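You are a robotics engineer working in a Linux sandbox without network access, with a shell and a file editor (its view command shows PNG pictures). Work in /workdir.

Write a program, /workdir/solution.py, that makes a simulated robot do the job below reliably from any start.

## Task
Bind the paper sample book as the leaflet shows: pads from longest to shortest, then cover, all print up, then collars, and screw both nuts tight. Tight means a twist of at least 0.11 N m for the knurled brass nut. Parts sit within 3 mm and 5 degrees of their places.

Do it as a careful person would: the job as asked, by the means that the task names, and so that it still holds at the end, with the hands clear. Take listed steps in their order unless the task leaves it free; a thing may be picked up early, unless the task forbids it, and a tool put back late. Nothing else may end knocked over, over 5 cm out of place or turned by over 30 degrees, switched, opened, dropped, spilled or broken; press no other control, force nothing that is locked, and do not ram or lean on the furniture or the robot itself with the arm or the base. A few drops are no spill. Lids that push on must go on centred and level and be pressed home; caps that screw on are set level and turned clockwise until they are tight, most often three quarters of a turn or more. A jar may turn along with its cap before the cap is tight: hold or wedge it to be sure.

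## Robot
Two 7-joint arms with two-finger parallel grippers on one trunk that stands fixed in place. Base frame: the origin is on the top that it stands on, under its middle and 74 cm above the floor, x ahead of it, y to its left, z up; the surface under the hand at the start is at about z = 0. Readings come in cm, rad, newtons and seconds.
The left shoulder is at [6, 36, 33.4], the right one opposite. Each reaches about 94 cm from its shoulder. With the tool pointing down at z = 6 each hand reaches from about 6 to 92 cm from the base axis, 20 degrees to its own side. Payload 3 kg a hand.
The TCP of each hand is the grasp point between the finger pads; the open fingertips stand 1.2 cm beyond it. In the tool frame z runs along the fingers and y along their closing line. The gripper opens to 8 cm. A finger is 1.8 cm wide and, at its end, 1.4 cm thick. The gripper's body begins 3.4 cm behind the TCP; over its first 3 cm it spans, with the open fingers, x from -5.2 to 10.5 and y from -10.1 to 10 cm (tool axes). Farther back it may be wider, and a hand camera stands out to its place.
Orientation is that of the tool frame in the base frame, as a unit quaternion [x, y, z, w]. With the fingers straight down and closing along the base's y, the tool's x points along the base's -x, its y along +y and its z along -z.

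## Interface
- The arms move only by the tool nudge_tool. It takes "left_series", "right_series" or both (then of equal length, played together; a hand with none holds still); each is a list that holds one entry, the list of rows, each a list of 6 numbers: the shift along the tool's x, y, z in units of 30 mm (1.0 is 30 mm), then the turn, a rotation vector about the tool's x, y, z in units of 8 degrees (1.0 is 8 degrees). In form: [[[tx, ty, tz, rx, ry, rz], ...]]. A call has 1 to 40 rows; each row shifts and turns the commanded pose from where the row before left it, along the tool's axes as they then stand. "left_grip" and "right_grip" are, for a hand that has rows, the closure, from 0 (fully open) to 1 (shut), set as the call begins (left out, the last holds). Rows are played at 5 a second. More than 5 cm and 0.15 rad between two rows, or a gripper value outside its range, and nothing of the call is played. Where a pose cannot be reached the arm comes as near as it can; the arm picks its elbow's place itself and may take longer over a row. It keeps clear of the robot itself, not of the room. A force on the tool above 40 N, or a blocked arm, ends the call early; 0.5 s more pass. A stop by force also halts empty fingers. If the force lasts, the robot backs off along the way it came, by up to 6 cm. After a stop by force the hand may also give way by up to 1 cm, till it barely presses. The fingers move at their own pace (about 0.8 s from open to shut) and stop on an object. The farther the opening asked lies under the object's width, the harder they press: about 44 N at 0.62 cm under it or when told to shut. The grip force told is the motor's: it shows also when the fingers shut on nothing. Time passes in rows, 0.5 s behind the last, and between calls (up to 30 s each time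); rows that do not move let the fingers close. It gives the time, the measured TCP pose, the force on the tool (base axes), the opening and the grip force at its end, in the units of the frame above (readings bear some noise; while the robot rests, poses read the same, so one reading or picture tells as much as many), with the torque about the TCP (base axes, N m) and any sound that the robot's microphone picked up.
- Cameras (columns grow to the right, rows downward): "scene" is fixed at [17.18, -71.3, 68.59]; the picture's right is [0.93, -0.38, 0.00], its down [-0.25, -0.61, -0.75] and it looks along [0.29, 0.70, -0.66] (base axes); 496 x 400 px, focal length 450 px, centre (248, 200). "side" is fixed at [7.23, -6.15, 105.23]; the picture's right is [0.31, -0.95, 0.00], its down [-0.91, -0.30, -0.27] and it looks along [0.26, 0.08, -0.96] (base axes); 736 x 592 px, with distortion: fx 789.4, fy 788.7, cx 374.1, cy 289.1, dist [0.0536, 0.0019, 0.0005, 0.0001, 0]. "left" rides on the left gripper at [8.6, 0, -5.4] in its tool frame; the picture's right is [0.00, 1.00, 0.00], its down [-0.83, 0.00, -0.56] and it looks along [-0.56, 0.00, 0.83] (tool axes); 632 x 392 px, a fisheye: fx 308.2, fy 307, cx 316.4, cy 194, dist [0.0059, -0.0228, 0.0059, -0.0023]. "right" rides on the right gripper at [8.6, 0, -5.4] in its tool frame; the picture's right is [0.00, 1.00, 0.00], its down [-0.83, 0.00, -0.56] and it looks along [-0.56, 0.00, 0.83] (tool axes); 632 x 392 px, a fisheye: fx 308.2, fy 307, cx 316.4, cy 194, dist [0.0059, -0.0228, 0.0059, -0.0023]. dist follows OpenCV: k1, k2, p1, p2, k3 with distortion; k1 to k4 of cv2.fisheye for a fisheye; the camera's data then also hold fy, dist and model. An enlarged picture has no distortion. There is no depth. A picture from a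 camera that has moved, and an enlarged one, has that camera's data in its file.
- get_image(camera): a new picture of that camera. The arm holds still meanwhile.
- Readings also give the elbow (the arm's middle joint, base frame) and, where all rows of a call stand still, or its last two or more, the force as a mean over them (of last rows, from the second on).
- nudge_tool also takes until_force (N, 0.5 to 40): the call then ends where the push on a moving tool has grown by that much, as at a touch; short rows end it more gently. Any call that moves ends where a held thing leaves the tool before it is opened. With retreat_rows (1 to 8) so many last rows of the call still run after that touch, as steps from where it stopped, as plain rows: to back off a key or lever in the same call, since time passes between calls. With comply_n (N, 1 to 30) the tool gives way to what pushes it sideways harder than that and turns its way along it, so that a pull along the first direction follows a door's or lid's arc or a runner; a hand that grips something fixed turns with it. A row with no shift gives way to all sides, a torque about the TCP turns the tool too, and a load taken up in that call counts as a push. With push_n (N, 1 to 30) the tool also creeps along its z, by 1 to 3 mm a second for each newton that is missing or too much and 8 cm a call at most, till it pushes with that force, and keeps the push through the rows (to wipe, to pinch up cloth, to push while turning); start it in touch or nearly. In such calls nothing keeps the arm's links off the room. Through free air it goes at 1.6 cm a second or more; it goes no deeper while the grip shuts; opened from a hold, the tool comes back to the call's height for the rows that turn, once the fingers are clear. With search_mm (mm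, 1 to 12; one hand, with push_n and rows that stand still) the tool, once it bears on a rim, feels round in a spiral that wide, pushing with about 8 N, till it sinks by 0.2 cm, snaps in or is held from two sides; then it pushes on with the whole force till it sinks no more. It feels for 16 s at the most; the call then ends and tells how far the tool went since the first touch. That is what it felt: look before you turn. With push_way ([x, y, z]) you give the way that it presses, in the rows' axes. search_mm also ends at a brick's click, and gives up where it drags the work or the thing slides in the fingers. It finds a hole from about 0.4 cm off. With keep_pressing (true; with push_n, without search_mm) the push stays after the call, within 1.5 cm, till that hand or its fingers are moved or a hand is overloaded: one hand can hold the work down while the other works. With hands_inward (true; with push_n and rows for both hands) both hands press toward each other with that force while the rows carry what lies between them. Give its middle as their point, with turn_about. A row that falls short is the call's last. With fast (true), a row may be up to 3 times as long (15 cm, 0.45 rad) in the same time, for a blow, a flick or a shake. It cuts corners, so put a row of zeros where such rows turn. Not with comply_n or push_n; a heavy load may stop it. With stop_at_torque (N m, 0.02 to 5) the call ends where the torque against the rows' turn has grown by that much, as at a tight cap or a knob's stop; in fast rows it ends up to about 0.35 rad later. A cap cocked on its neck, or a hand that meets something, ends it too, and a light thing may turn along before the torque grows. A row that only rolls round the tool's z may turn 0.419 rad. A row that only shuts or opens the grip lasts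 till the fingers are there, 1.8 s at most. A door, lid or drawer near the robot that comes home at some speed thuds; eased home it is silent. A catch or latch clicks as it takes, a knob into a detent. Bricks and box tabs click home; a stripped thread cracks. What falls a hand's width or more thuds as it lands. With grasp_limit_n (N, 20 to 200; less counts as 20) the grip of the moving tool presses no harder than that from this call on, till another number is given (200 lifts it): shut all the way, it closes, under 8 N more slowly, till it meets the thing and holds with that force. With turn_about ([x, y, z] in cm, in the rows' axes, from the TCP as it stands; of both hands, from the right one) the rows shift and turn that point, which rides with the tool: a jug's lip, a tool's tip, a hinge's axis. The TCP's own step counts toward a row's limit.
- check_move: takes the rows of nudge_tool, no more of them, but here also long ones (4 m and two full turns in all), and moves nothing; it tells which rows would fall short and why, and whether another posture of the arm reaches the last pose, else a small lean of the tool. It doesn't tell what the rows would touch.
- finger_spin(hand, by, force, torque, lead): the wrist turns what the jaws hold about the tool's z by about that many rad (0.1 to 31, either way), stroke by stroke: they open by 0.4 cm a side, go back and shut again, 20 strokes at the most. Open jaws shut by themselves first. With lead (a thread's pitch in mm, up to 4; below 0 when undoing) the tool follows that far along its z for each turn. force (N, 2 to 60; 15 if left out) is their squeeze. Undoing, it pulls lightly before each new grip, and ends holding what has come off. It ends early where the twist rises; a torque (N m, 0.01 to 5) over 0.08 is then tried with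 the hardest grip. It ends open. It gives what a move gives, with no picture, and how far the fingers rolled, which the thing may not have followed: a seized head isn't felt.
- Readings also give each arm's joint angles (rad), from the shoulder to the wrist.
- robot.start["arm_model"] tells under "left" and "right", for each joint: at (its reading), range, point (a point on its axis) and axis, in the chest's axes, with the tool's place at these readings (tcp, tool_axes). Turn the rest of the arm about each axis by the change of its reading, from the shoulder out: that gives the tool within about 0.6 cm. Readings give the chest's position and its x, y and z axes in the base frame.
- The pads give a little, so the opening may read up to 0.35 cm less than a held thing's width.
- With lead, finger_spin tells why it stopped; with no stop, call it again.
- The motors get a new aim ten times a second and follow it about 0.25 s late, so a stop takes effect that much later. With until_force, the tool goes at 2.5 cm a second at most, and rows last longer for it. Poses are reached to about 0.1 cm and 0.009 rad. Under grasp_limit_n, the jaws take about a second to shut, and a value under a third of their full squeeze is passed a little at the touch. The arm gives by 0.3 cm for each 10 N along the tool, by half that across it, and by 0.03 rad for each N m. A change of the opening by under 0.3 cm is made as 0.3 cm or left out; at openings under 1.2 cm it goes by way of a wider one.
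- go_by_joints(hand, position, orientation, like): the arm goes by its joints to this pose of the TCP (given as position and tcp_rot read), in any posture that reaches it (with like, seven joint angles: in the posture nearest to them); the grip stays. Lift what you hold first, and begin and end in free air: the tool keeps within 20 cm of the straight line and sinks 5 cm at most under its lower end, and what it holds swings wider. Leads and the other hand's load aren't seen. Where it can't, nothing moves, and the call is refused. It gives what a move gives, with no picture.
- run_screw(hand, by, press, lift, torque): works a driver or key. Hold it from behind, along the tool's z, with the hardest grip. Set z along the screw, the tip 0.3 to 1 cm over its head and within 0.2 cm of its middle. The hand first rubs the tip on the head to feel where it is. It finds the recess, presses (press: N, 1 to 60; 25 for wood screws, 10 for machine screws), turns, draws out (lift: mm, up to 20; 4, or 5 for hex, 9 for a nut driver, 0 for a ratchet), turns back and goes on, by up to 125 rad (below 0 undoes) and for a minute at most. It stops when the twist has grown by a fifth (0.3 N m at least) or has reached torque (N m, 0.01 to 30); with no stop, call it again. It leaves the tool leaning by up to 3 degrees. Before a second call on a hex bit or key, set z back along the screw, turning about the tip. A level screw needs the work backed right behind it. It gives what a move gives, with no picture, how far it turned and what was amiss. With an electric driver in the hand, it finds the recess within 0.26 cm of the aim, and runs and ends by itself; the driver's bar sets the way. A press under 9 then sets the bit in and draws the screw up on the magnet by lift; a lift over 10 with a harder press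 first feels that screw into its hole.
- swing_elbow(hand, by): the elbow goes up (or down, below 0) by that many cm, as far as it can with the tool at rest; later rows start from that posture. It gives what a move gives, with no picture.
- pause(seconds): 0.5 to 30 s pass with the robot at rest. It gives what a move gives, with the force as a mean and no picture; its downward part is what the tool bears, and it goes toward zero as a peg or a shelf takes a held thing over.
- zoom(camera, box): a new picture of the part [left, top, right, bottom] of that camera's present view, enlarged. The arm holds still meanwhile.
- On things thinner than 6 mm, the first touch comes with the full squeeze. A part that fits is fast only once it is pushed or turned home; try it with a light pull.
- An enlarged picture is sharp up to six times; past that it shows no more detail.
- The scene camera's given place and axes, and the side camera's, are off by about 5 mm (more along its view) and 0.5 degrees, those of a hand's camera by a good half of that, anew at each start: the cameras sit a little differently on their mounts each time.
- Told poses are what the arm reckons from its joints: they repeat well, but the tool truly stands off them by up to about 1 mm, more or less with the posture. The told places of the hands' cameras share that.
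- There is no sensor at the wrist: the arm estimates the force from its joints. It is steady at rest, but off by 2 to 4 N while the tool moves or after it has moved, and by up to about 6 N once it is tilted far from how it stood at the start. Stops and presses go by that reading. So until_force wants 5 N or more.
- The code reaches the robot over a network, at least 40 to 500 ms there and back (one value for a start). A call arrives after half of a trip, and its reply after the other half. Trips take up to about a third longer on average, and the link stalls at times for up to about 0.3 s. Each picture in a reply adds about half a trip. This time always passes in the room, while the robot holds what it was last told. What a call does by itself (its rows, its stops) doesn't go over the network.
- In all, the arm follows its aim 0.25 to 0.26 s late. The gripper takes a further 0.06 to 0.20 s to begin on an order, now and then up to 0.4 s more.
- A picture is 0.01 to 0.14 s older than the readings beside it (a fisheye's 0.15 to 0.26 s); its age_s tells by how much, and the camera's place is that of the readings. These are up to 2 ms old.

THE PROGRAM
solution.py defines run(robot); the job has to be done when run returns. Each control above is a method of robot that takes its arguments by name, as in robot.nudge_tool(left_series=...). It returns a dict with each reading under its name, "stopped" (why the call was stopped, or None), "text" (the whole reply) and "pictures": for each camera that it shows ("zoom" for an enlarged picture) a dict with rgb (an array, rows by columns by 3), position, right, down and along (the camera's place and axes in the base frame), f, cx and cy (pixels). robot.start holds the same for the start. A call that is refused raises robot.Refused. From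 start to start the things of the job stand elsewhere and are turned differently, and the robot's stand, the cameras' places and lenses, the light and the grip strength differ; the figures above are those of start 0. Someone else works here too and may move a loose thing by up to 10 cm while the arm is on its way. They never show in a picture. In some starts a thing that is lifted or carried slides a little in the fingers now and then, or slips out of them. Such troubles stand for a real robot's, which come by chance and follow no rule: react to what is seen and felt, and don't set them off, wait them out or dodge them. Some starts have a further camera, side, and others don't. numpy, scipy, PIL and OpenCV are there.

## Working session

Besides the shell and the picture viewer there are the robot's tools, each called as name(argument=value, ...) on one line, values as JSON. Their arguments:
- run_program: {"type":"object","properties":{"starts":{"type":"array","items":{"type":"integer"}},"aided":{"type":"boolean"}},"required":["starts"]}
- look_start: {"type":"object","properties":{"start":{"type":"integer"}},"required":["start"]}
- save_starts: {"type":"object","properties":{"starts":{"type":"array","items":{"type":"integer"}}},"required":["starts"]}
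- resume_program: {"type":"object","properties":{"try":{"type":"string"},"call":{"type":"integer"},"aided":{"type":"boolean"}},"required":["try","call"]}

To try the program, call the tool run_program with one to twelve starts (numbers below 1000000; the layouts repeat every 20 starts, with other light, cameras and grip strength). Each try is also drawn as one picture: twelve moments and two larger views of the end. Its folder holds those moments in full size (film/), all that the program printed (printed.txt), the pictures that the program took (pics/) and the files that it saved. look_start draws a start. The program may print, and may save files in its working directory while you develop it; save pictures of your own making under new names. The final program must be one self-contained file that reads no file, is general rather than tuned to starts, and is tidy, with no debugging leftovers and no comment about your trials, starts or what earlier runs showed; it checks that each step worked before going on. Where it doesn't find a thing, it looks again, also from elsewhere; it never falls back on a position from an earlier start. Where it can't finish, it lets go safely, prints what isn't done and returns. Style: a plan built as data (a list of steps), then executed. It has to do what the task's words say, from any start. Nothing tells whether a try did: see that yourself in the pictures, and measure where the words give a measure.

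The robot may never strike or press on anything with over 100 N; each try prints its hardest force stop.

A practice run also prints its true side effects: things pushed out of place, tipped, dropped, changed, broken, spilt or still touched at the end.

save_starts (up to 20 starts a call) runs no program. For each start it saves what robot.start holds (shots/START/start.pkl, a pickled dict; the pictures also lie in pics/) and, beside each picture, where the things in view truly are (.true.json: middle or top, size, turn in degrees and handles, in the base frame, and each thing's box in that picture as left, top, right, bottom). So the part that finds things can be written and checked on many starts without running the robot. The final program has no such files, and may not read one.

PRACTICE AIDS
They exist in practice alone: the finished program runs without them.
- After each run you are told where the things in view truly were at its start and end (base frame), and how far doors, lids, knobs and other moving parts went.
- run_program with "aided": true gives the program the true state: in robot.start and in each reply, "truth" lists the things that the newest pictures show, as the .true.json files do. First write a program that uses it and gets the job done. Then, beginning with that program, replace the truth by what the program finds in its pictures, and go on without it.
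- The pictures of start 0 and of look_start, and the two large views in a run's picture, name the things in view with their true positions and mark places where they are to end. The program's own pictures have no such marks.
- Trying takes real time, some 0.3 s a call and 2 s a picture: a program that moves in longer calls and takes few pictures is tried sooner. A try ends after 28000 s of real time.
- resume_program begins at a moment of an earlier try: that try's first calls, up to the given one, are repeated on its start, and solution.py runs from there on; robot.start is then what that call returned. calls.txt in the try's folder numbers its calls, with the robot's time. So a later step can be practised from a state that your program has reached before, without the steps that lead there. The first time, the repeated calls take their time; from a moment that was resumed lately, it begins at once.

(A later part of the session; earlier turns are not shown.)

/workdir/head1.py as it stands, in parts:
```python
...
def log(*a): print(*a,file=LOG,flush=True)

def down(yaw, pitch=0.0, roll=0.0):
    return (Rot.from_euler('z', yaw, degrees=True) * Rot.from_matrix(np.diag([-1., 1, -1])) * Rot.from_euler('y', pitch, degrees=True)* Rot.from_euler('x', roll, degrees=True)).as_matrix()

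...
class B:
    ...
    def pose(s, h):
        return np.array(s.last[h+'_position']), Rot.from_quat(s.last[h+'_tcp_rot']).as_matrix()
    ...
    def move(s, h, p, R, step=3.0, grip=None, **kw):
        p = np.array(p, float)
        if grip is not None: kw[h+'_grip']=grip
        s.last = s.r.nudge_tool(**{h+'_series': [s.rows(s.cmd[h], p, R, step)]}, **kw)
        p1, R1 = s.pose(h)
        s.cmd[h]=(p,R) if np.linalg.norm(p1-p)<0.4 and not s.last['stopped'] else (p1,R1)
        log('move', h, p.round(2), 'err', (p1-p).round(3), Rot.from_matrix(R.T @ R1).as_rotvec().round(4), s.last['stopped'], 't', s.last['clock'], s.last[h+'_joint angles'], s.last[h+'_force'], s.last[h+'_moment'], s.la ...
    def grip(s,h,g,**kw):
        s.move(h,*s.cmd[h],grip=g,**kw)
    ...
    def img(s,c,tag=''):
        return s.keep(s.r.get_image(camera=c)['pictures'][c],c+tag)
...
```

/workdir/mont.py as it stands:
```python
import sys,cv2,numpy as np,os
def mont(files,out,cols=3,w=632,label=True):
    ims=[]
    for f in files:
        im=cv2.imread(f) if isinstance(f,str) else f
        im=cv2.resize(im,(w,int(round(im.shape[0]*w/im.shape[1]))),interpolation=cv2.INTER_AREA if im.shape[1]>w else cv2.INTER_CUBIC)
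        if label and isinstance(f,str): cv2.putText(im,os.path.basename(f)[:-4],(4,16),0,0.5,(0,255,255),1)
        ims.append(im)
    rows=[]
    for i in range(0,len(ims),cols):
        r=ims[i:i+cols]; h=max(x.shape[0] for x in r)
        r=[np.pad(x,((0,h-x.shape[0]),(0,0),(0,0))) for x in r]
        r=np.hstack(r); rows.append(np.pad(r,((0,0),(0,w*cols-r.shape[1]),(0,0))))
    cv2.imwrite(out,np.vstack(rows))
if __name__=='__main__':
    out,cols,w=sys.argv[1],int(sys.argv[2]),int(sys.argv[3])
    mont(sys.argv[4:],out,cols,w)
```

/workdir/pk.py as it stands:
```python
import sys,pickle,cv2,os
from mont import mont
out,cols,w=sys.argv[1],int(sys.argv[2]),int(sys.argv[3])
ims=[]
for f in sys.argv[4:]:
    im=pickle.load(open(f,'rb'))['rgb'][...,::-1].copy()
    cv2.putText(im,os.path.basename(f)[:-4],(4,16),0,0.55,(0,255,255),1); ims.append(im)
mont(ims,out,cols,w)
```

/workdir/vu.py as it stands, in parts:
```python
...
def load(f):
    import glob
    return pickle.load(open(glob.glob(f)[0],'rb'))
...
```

View /workdir/v/m.png

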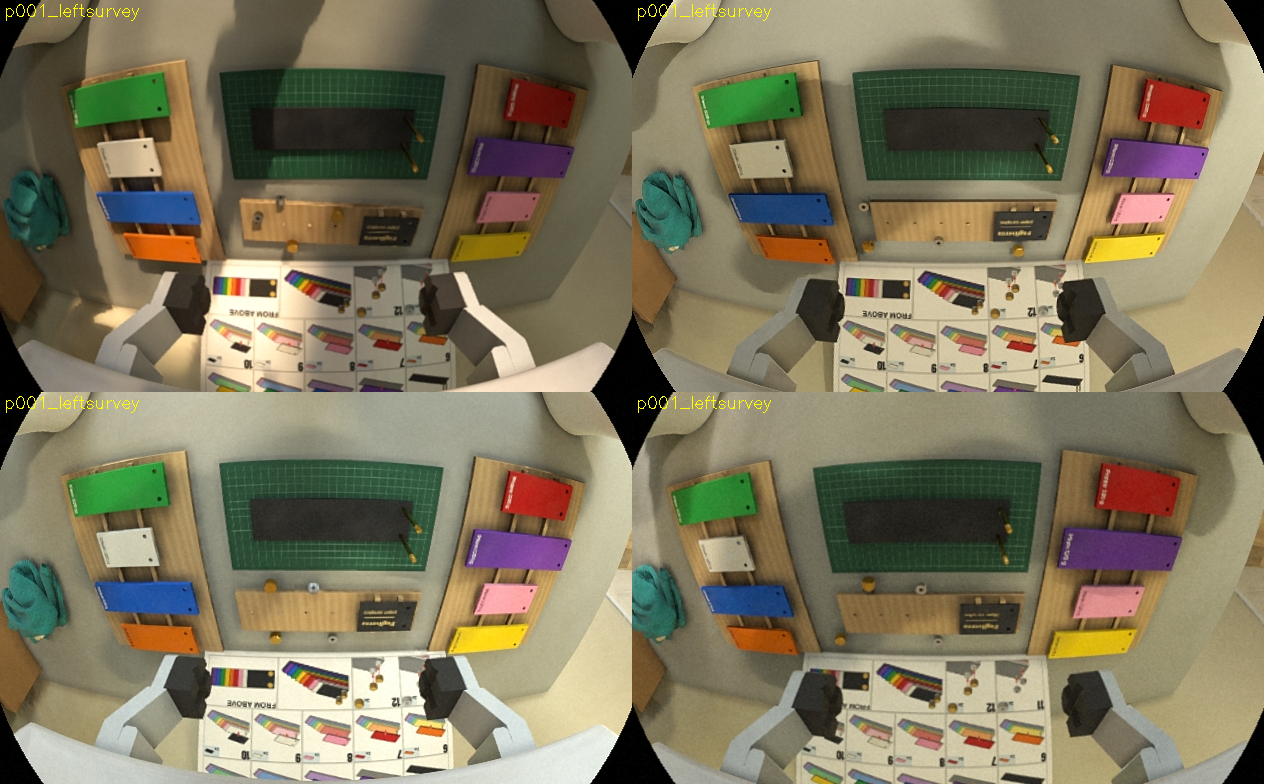

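```bash
cd /workdir && python3 -c "
from vu import *
d=load('runs/005_start22/p003*')
for t in d['truth0']: print(t)
print({k:v for k,v in d.items() if k not in ('rgb','truth0')})
"; cat runs/005_start22/printed.txt | tail -30; cat runs/004_start0/log.txt | cut -c1-220
```

```text
{'name': 'back board with posts', 'centre': [29.5, 2.0, 3.9], 'size': [20.0, 5.6, 7.2], 'yaw': -90.0, 'tilt': 0, 'foot_top_z': [0.3, 7.5]}
{'name': 'purple paper pad', 'centre': [32.2, 30.5, 1.9], 'size': [19.6, 5.6, 0.6], 'yaw': -90.0, 'tilt': 0, 'foot_top_z': [1.6, 2.2]}
{'name': 'blue paper pad', 'centre': [40.8, -26.5, 1.9], 'size': [18.2, 5.6, 0.6], 'yaw': -90.0, 'tilt': 0, 'foot_top_z': [1.6, 2.2]}
{'name': 'green paper pad', 'centre': [23.6, -26.5, 1.9], 'size': [16.8, 5.6, 0.6], 'yaw': -90.0, 'tilt': 0, 'foot_top_z': [1.6, 2.2]}
{'name': 'yellow paper pad', 'centre': [49.4, 30.5, 1.9], 'size': [15.4, 5.6, 0.6], 'yaw': -90.0, 'tilt': 0, 'foot_top_z': [1.6, 2.2]}
{'name': 'orange paper pad', 'centre': [49.4, -26.5, 1.9], 'size': [14.0, 5.6, 0.6], 'yaw': -90.0, 'tilt': 0, 'foot_top_z': [1.6, 2.2]}
{'name': 'red paper pad', 'centre': [23.6, 30.5, 1.9], 'size': [12.6, 5.6, 0.6], 'yaw': -90.0, 'tilt': 0, 'foot_top_z': [1.6, 2.2]}
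{'name': 'pink paper pad', 'centre': [40.8, 30.5, 1.9], 'size': [11.2, 5.6, 0.6], 'yaw': -90.0, 'tilt': 0, 'foot_top_z': [1.6, 2.2]}
{'name': 'white paper pad', 'centre': [32.2, -26.5, 1.9], 'size': [9.8, 5.6, 0.6], 'yaw': -90.0, 'tilt': 0, 'foot_top_z': [1.6, 2.2]}
{'name': 'front cover', 'centre': [45.3, 10.7, 1.8], 'size': [8.4, 5.6, 0.3], 'yaw': -93.0, 'tilt': 0, 'foot_top_z': [1.6, 1.9]}
{'name': 'steel collar', 'centre': [40.1, -5.1, 0.7], 'size': [1.5, 1.5, 0.8], 'yaw': -91.0, 'tilt': 90, 'foot_top_z': [-0.3, 1.7]}
{'name': 'steel collar', 'centre': [42.8, -8.5, 1.2], 'size': [1.5, 1.5, 0.8], 'yaw': -74.0, 'tilt': 0, 'foot_top_z': [0.8, 1.6]}
{'name': 'knurled brass nut', 'centre': [48.1, -3.8, 1.5], 'size': [1.8, 1.7, 1.4], 'yaw': -80.0, 'tilt': 0, 'foot_top_z': [0.8, 2.3]}
{'name': 'knurled brass nut', 'centre': [42.0, 2.9, 1.5], 'size': [1.8, 1.7, 1.4], 'yaw': -87.0, 'tilt': 0, 'foot_top_z': [0.8, 2.3]}
{'name': 'sample book leaflet', 'centre': [62.6, 2.0, 13.3], 'size': [42.0, 19.3, 26.5], 'yaw': -90.0, 'tilt': 0, 'foot_top_z': [0.0, 26.5]}
{'name': 'left pad board', 'centre': [36.5, 30.5, 0.8], 'size': [22.0, 33.0, 1.6], 'yaw': -90.0, 'tilt': 0, 'foot_top_z': [0.0, 1.6]}
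{'position': array([29.57, 14.44, 20.85]), 'right': array([ 1.0e+00, -7.0e-04, -1.5e-03]), 'down': array([ 3.000e-04, -8.280e-01,  5.607e-01]), 'along': array([-0.0016, -0.5607, -0.828 ]), 'f': 1016.2, 'cx': 321.5, 'cy': 704.9, 'age_s': 0.214, 'state': {'stopped': None, 'clock': 10.1, 'left_position': [29.51, 5.73, 15.39], 'left_tcp_rot': [0.708, 0.706, -0.001, 0.0], 'left_force': [0.1, -1.1, 0.1], 'left_moment': [0.02, -0.14, -0.01], 'left_opening': 8.0, 'left_gripper_force': 0.1, 'left_joint angles': [0.628, -0.141, 0.298, 2.775, 0.089, 0.504, -0.728], 'left_elbow': [7.3, 32.09, 65.81], 'right_position': [45.02, -48.04, 45.01], 'right_tcp_rot': [0.0, 1.0, 0.0, -0.001], 'right_force': [0.0, 0.0, 0.3], 'right_moment': [-0.08, 0.02, -0.09], 'right_opening': 8.0, 'right_gripper_force': 0.1, 'right_joint angles': [0.0, -0.494, -0.241, 2.246, -0.117, 1.379, -0.19], 'right_elbow': [-2.01, -38.0, 65.0], "left joints allow a turn about the tool's z of": [2.967, -3.491], 'chest position': [0.0, -0.02, 33.4], 'chest axes': [[1.0, 0.0, 0.0], [0.0, 1.0, 0.0], [0.0, 0.0, 1.0]], 'truth': [{'name': 'back board with posts', 'centre': [29.5, 2.0, 3.9], 'size': [20.0, 5.6, 7.2], 'yaw': -90.0, 'tilt': 0, 'foot_top_z': [0.3, 7.5]}, {'name': 'purple paper pad', 'centre': [32.2, 30.5, 1.9], 'size': [19.6, 5.6, 0.6], 'yaw': -90.0, 'tilt': 0, 'foot_top_z': [1.6, 2.2]}, {'name': 'blue paper pad', 'centre': [40.8, -26.5, 1.9], 'size': [18.2, 5.6, 0.6], 'yaw': -90.0, 'tilt': 0, 'foot_top_z': [1.6, 2.2]}, {'name': 'green paper pad', 'centre': [23.6, -26.5, 1.9], 'size': [16.8, 5.6, 0.6], 'yaw': -90.0, 'tilt': 0, 'foot_top_z': [1.6, 2.2]}, {'name': 'yellow paper pad', 'centre': [49.4, 30.5, 1.9], 'size': [15.4, 5.6, 0.6], 'yaw': -90.0, 'tilt': 0, 'foot_top_z': [1.6, 2.2]}, {'name': 'orange paper pad',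 'centre': [49.4, -26.5, 1.9], 'size': [14.0, 5.6, 0.6], 'yaw': -90.0, 'tilt': 0, 'foot_top_z': [1.6, 2.2]}, {'name': 'red paper pad', 'centre': [23.6, 30.5, 1.9], 'size': [12.6, 5.6, 0.6], 'yaw': -90.0, 'tilt': 0, 'foot_top_z': [1.6, 2.2]}, {'name': 'pink paper pad', 'centre': [40.8, 30.5, 1.9], 'size': [11.2, 5.6, 0.6], 'yaw': -90.0, 'tilt': 0, 'foot_top_z': [1.6, 2.2]}, {'name': 'white paper pad', 'centre': [32.2, -26.5, 1.9], 'size': [9.8, 5.6, 0.6], 'yaw': -90.0, 'tilt': 0, 'foot_top_z': [1.6, 2.2]}, {'name': 'front cover', 'centre': [45.3, 10.7, 1.8], 'size': [8.4, 5.6, 0.3], 'yaw': -93.0, 'tilt': 0, 'foot_top_z': [1.6, 1.9]}, {'name': 'steel collar', 'centre': [40.1, -5.1, 0.7], 'size': [1.5, 1.5, 0.8], 'yaw': -91.0, 'tilt': 90, 'foot_top_z': [-0.3, 1.7]}, {'name': 'steel collar', 'centre': [42.8, -8.5, 1.2], 'size': [1.5, 1.5, 0.8], 'yaw': -74.0, 'tilt': 0, 'foot_top_z': [0.8, 1.6]}, {'name': 'knurled brass nut', 'centre': [48.1, -3.8, 1.5], 'size': [1.8, 1.7, 1.4], 'yaw': -80.0, 'tilt': 0, 'foot_top_z': [0.8, 2.3]}, {'name': 'knurled brass nut', 'centre': [42.0, 2.9, 1.5], 'size': [1.8, 1.7, 1.4], 'yaw': -87.0, 'tilt': 0, 'foot_top_z': [0.8, 2.3]}, {'name': 'green work mat', 'centre': [29.5, 2.0, 0.2], 'size': [27.0, 15.0, 0.3], 'yaw': -90.0, 'tilt': 0, 'foot_top_z': [0.0, 0.3]}, {'name': 'cover board', 'centre': [44.8, 2.2, 0.8], 'size': [27.0, 7.5, 1.6], 'yaw': -93.0, 'tilt': 0, 'foot_top_z': [0.0, 1.6]}]}}
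move left [40. 24. 26.] err [-0.04  0.03 -0.01] [ 0.006  0.    -0.004] None t 1.4 [0.222, -0.489, 0.12, 2.759, 0.08, 0.869, 0.281] [-0.1, 1.1, -1.6] [-0.08, -0.1, 0.02] 8.0 0.0 
move right [ 42. -22.  26.] err [-0.03 -0.05 -0.04] [-0.002  0.     0.004] None t 3.4 [0.227, -0.4, 0.145, 2.686, 0.077, 0.852, 0.314] [-1.9, -1.8, -1.4] [0.09, -0.15, 0.1] 8.0 0.1 
move left [32. 12. 22.] err [-0.04 -0.05  0.01] [-0.002 -0.002  0.002] None t 5.0 [0.412, -0.445, 0.368, 2.82, 0.225, 0.752, 0.579] [0.4, 1.5, -1.9] [-0.22, 0.12, -0.03] 8.0 0.0 
move right [ 33. -14.  29.] err [-0.02 -0.05 -0.03] [-0.0018  0.0005 -0.0009] None t 8.2 [0.929, -0.806, -0.464, 2.981, 0.333, 0.606, -1.279] [0.7, -2.4, -1.1] [0.24, -0.08, -0.08] 8.0 0.0 
move left [32. 12. 22.] err [-0.01 -0.03  0.03] [0.0028 0.     0.    ] None t 11.6 [0.677, -0.419, 0.075, 2.822, 0.047, 0.74, -0.86] [-0.2, 1.9, -2.4] [-0.2, -0.09, 0.03] 8.0 0.1 
move right [ 45. -48.  40.] err [ 0.04 -0.02  0.07] [ 0.    -0.002  0.004] None t 15.2 [-0.031, -0.485, -0.23, 2.368, -0.112, 1.246, -0.195] [-1.4, -1.7, -1.4] [0.08, -0.01, -0.08] 8.0 0.0 
move left [ 40.8 -24.   12. ] err [ 0.04 -0.03  0.06] [ 0.0028  0.0028 -0.0057] None t 18.4 [0.906, 0.705, 0.164, 1.604, -0.141, 0.848, -0.44] [-0.5, 2.1, -0.7] [-0.15, 0.03, 0.06] 8.0 0.2 
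move left [ 40.8 -25.3   5. ] err [ 0.09 -0.07  0.06] [ 0.0028  0.     -0.0057] None t 20.0 [0.927, 0.866, 0.152, 1.518, -0.164, 0.77, -0.421] [-0.2, 0.5, -1.2] [-0.07, -0.03, 0.06] 6.98 0.0 
move left [ 40.8 -25.3   2.6] err [ 0.11 -0.01  0.01] [ 0.0028  0.     -0.0057] None t 21.8 [0.93, 0.915, 0.147, 1.501, -0.171, 0.74, -0.419] [-1.5, -0.9, -0.4] [0.08, -0.2, 0.06] 6.98 0.0 
move left [ 40.8 -25.3   2.6] err [ 0.11 -0.01  0.02] [ 0.      0.     -0.0057] None t 23.5 [0.93, 0.913, 0.147, 1.503, -0.171, 0.738, -0.417] [-1.4, -1.3, -0.4] [0.11, -0.21, 0.05] 5.54 25.6 
move left [ 40.8 -25.3   6. ] err [0.01 0.01 0.06] [ 0.0028  0.     -0.0057] None t 24.6 [0.923, 0.845, 0.157, 1.529, -0.166, 0.782, -0.419] [-1.0, 0.7, -2.8] [-0.04, -0.11, -0.02] 5.54 25.5 
move left [ 40.8 -25.3  11. ] err [0.12 0.05 0.03] [ 0.0028  0.     -0.0057] None t 26.0 [0.911, 0.754, 0.173, 1.548, -0.157, 0.853, -0.426] [0.0, 1.0, -1.9] [-0.13, -0.02, 0.05] 5.54 25.4 
move left [29.5 -5.  11. ] err [0.04 0.06 0.07] [ 0.      0.     -0.0057] None t 28.2 [0.798, 0.204, 0.237, 2.494, -0.108, 0.452, -0.438] [0.1, 0.6, -1.9] [-0.1, -0.01, -0.02] 5.54 25.4 
move left [29.5 -5.  18. ] err [0.   0.11 0.09] [-0.      0.0028 -0.0028] None t 29.5 [0.775, 0.024, 0.272, 2.484, -0.012, 0.637, -0.508] [0.2, 0.7, -2.3] [0.08, -0.06, -0.14] 5.54 25.4 
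move right [ 45. -30.  26.] err [-0.01  0.06 -0.04] [0.006 0.    0.004] None t 31.7 [0.129, -0.367, 0.028, 2.66, 0.007, 0.848, 0.154] [-1.4, -1.5, -0.3] [0.24, -0.25, 0.09] 8.0 0.1 
move left [40.8 -5.  11. ] err [0.05 0.03 0.  ] [-0.      0.0028 -0.0028] None t 33.6 [0.721, 0.342, 0.14, 2.265, -0.093, 0.541, -0.635] [0.3, 0.5, -1.7] [-0.04, -0.01, -0.02] 5.54 25.9 
move right [ 45. -48.  40.] err [ 0.06 -0.06  0.1 ] [ 0.    -0.004  0.002] None t 35.7 [-0.012, -0.489, -0.246, 2.368, -0.12, 1.248, -0.19] [-1.1, -0.5, -1.3] [-0.1, -0.08, -0.08] 8.0 0.0 
move left [ 40.8 -25.3  11. ] err [ 0.04 -0.01 -0.03] [ 0.      0.     -0.0057] None t 37.9 [0.918, 0.754, 0.166, 1.548, -0.15, 0.852, -0.428] [0.3, 2.4, -2.3] [-0.17, 0.02, 0.11] 5.54 25.4 
move left [ 40.8  -25.3    2.65] err [ 0.06 -0.01  0.  ] [ 0.0014  0.0014 -0.0057] None t 41.8 [0.948, 0.911, 0.127, 1.503, -0.148, 0.74, -0.431] [-0.6, 1.1, -1.3] [-0.14, -0.16, 0.05] 5.54 24.9 
move left [ 40.8  -25.3    2.65] err [0.06 0.01 0.12] [ 0.0014  0.0014 -0.0057] None t 43.0 [0.948, 0.909, 0.127, 1.504, -0.148, 0.738, -0.431] [-1.3, 1.2, -0.3] [-0.13, -0.25, -0.04] 7.02 0.0 
move left [ 40.8 -25.3  12. ] err [0.09 0.   0.05] [ 0.      0.     -0.0057] None t 44.4 [0.927, 0.737, 0.154, 1.548, -0.134, 0.867, -0.438] [-1.3, 0.5, -2.6] [0.11, -0.14, -0.08] 7.02 0.0 
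move left [ 30. -20.  12.] err [0.06 0.08 0.07] [-0.0014 -0.0014 -0.0057] None t 46.0 [0.976, 0.482, 0.194, 1.997, -0.143, 0.674, -0.305] [0.0, -0.2, -0.8] [0.06, -0.06, -0.02] 7.02 0.2 
22.8 0 0 -26 left hand would fall short: row 3 (row 3: the arm would meet the robot's body; short by 0.4 cm and 0.0 rad; no
22.8 0 -15 -28 left hand would fall short: row 3 (row 3: the arm would meet the robot's body; short by 0.9 cm and 0.017 rad; 
22.8 -10 0 -28 left hand would fall short: row 3 (row 3: the arm would meet the robot's body; short by 0.8 cm and 0.017 rad; 
22.8 -10 -15 -29 left hand would fall short: row 3 (row 3: the arm would meet the robot's body; short by 0.4 cm and 0.017 rad; 
22.8 -20 0 -30 left hand would fall short: row 3 (row 3: the arm would meet the other arm; short by 1.9 cm and 0.052 rad; no 
22.8 -20 -15 -31 left hand would fall short: row 4 (row 4: the arm would meet the robot's body; short by 0.3 cm and 0.017 rad; 
23.7 0 0 -27 left hand would fall short: row 3 (row 3: the arm would meet the robot's body; short by 0.5 cm and 0.0 rad; no
23.7 0 -15 -29 left hand would fall short: row 3 (row 3: the arm would meet the robot's body; short by 0.9 cm and 0.017 rad; 
23.7 -10 0 -29 left hand would fall short: row 3 (row 3: the arm would meet the robot's body; short by 0.8 cm and 0.017 rad; 
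23.7 -10 -15 -31 left hand would fall short: row 3 (row 3: the arm would meet the robot's body; short by 1.2 cm and 0.035 rad; 
23.7 -20 0 -30 left hand would fall short: row 3 (row 3: the arm would meet the other arm; short by 0.6 cm and 0.017 rad; ano
23.7 -20 -15 -32 every row is in reach
```

```bash
cd /workdir && python3 pk.py v/m.png 3 480 runs/004_start0/p01[0-6]* runs/005_start22/p00[35]* 
```

```text
(no output)
```

View /workdir/v/m.png

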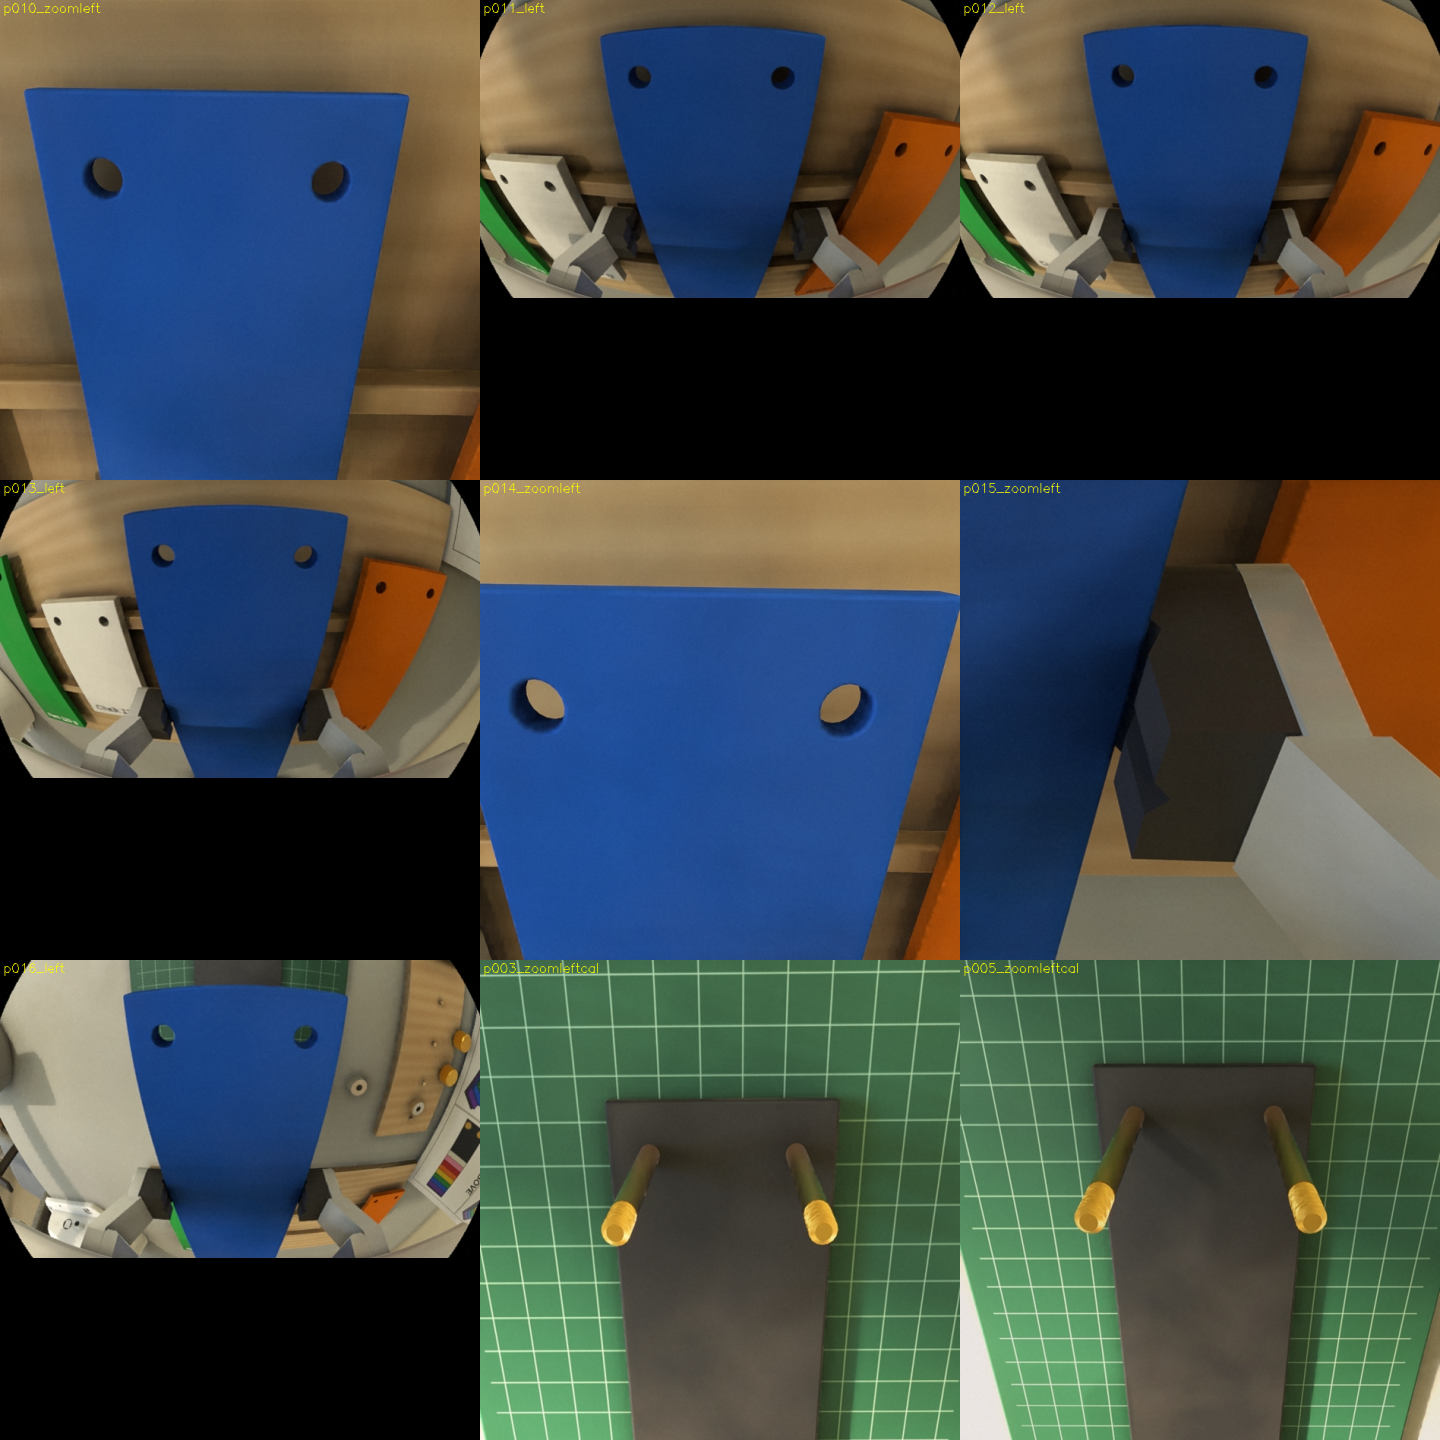

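```bash
cd /workdir && cat head1.py > solution.py && cat >> solution.py <<'EOF'

def settle(b,h,p,R,off=(0,0,0),tol=0.035):
    """bring tool point off to p horizontally"""
    for i in range(6):
        pp,RR=b.pose(h); e=np.array(p)-(pp+RR@np.array(off,float))
        if np.hypot(*e[:2])<tol: break
        b.move(h,b.cmd[h][0]+e*[0.8,0.8,0.5],R)
    log('settled',i,e.round(3))
def pick(b,h,c,ztcp,R,opening=7.0,top=11,force=25):
    b.move(h,[c[0],c[1],top],R,grip=1-opening/8)
    b.move(h,[c[0],c[1],ztcp+1.6],R)
    b.move(h,[c[0],c[1],ztcp],R,step=0.6,until_force=8)
    b.grip(h,1,grasp_limit_n=force)
    b.move(h,[c[0],c[1],top],R,step=2)
def run(robot):
    b=B(robot); T=robot.start['truth']
    g=lambda n:[t for t in T if n in t['name']]
    bk=g('back')[0]; c=np.array(bk['centre']); hy=c[1]+8.8
    L=down(-90); zs=0.7
    b.move('right',[45,-48,45],down(0))
    for name in ['purple','blue','green','yellow','orange','red','pink','white','front cover']:
        t=g(name)[0]; P=np.array(t['centre']); ln,_,th=t['size']; zb=1.6; Rg=down(t['yaw'])
        log('=====',name)
        if name in('purple','red'):
            b.move('left',[40,30,33],down(0)); b.move('left',[45,48,45],down(0))
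            b.move('right',[38,-10,25],down(45))
            off=0 if name=='purple' else -5.0
            b.move('right',[32,5,20],down(90))
            pick(b,'right',P+[0,off,0],2.65,down(90))
            b.move('right',[P[0],c[1]+20,11],down(90))
            b.move('right',[17.5,c[1]+8,11],down(90))
            b.move('right',[17.5,c[1]+off,4],down(90))
            b.move('right',[17.5,c[1]+off,1.3],down(90),step=0.6,until_force=8)
            b.grip('right',0.1)
            b.move('right',[17.5,c[1]+off,14],down(90))
            b.move('right',[38,-20,25],down(45))
            b.move('right',[45,-48,45],down(0))
            b.move('left',[38,20,25],down(-45))
            b.move('left',[25,5,18],L)
            P=np.array([17.5,c[1],0.3]); zb=0
        else: b.move('left',[min(P[0],40),P[1]*0.7,13],Rg)
        gz=max(zb-0.15,0.1)+1.2 if name!='front cover' else 2.6
        gy=0.0
        if name=='purple': gy=1.0
        pick(b,'left',P+[0,gy,0],gz,Rg)
        below=gz-zb; d=ln/2-1.2-gy
        b.move('left',[min(P[0],38),P[1]+gy,11],L)
        b.move('left',[c[0],hy-d,11],L)
        b.move('left',[c[0],hy-d,7.5+0.4+below],L)
        settle(b,'left',[c[0],hy,7.9],L,off=(d,0,below))
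        im=b.img('left',name+'over')
        p=b.cmd['left'][0].copy()
        b.move('left',p-[0,0,1.2],L,step=0.2,until_force=6)
        im=b.img('left',name+'in')
        p[2]=zs+below+0.25
        b.move('left',p,L,step=0.4,until_force=8)
        b.grip('left',0.1)
        p[2]=12
        b.move('left',p,L)
        im=b.img('left',name+'done')
        zs+=th
    b.move('left',[35,5,14],down(0))
EOF
```

```text
(no output)
```

run_program(starts=[0], aided=true)

```text
start 0: the program ran to its end; ended at 272 s after 214 calls; force stops 1, the hardest at 40 N; side effects: none; picture: runs/006_start0/film.png
truly, at the start (base frame, cm): back board with posts middle [29.5, 2.0, 3.9], turned -90.0 degrees; purple paper pad middle [32.2, 30.5, 1.9], turned -90.0 degrees; blue paper pad middle [40.8, -26.5, 1.9], turned -90.0 degrees; green paper pad middle [23.6, -26.5, 1.9], turned -90.0 degrees; yellow paper pad middle [49.4, 30.5, 1.9], turned -90.0 degrees; orange paper pad middle [49.4, -26.5, 1.9], turned -90.0 degrees; red paper pad middle [23.6, 30.5, 1.9], turned -90.0 degrees; pink paper pad middle [40.8, 30.5, 1.9], turned -90.0 degrees; white paper pad middle [32.2, -26.5, 1.9], turned -90.0 degrees; front cover middle [45.5, 11.7, 1.8], turned -86.0 degrees; steel collar middle [46.7, -6.5, 1.2], turned -113.0 degrees; steel collar middle [39.5, -5.0, 0.4], turned 124.0 degrees; knurled brass nut middle [49.3, -2.6, 1.5], turned -127.0 degrees; knurled brass nut middle [49.9, 1.1, 1.5], turned 22.0 degrees; sample book leaflet middle [62.6, 2.0, 13.3], turned -90.0 degrees; left pad board middle [36.5, 30.5, 0.8], turned -90.0 degrees
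truly, at the end (base frame, cm): back board with posts middle [30.0, 2.2, 3.9], turned -89.0 degrees; purple paper pad middle [31.3, 2.0, 4.5], turned -90.0 degrees; blue paper pad middle [40.8, -26.8, 1.9], turned -90.0 degrees; green paper pad middle [25.4, -2.8, 0.8], turned -88.0 degrees; yellow paper pad middle [49.2, 30.4, 1.9], turned -89.0 degrees; orange paper pad middle [36.0, -8.8, 1.9], turned -89.0 degrees; red paper pad middle [30.5, 3.6, 5.7], turned -83.0 degrees; pink paper pad middle [23.5, -4.7, 1.4], turned -110.0 degrees; white paper pad middle [20.5, -4.6, 1.4], turned -134.0 degrees; front cover middle [18.1, -4.4, 1.4], turned -129.0 degrees; steel collar middle [46.7, -6.5, 1.2], turned -113.0 degrees; steel collar middle [39.5, -5.0, 0.4], turned 124.0 degrees; knurled brass nut middle [49.3, -2.6, 1.5], turned -127.0 degrees; knurled brass nut middle [49.9, 1.1, 1.5], turned 22.0 degrees; green work mat middle [30.0, 2.0, 0.2], turned -90.0 degrees; cover board middle [46.1, 3.2, 0.8], turned -86.0 degrees
```

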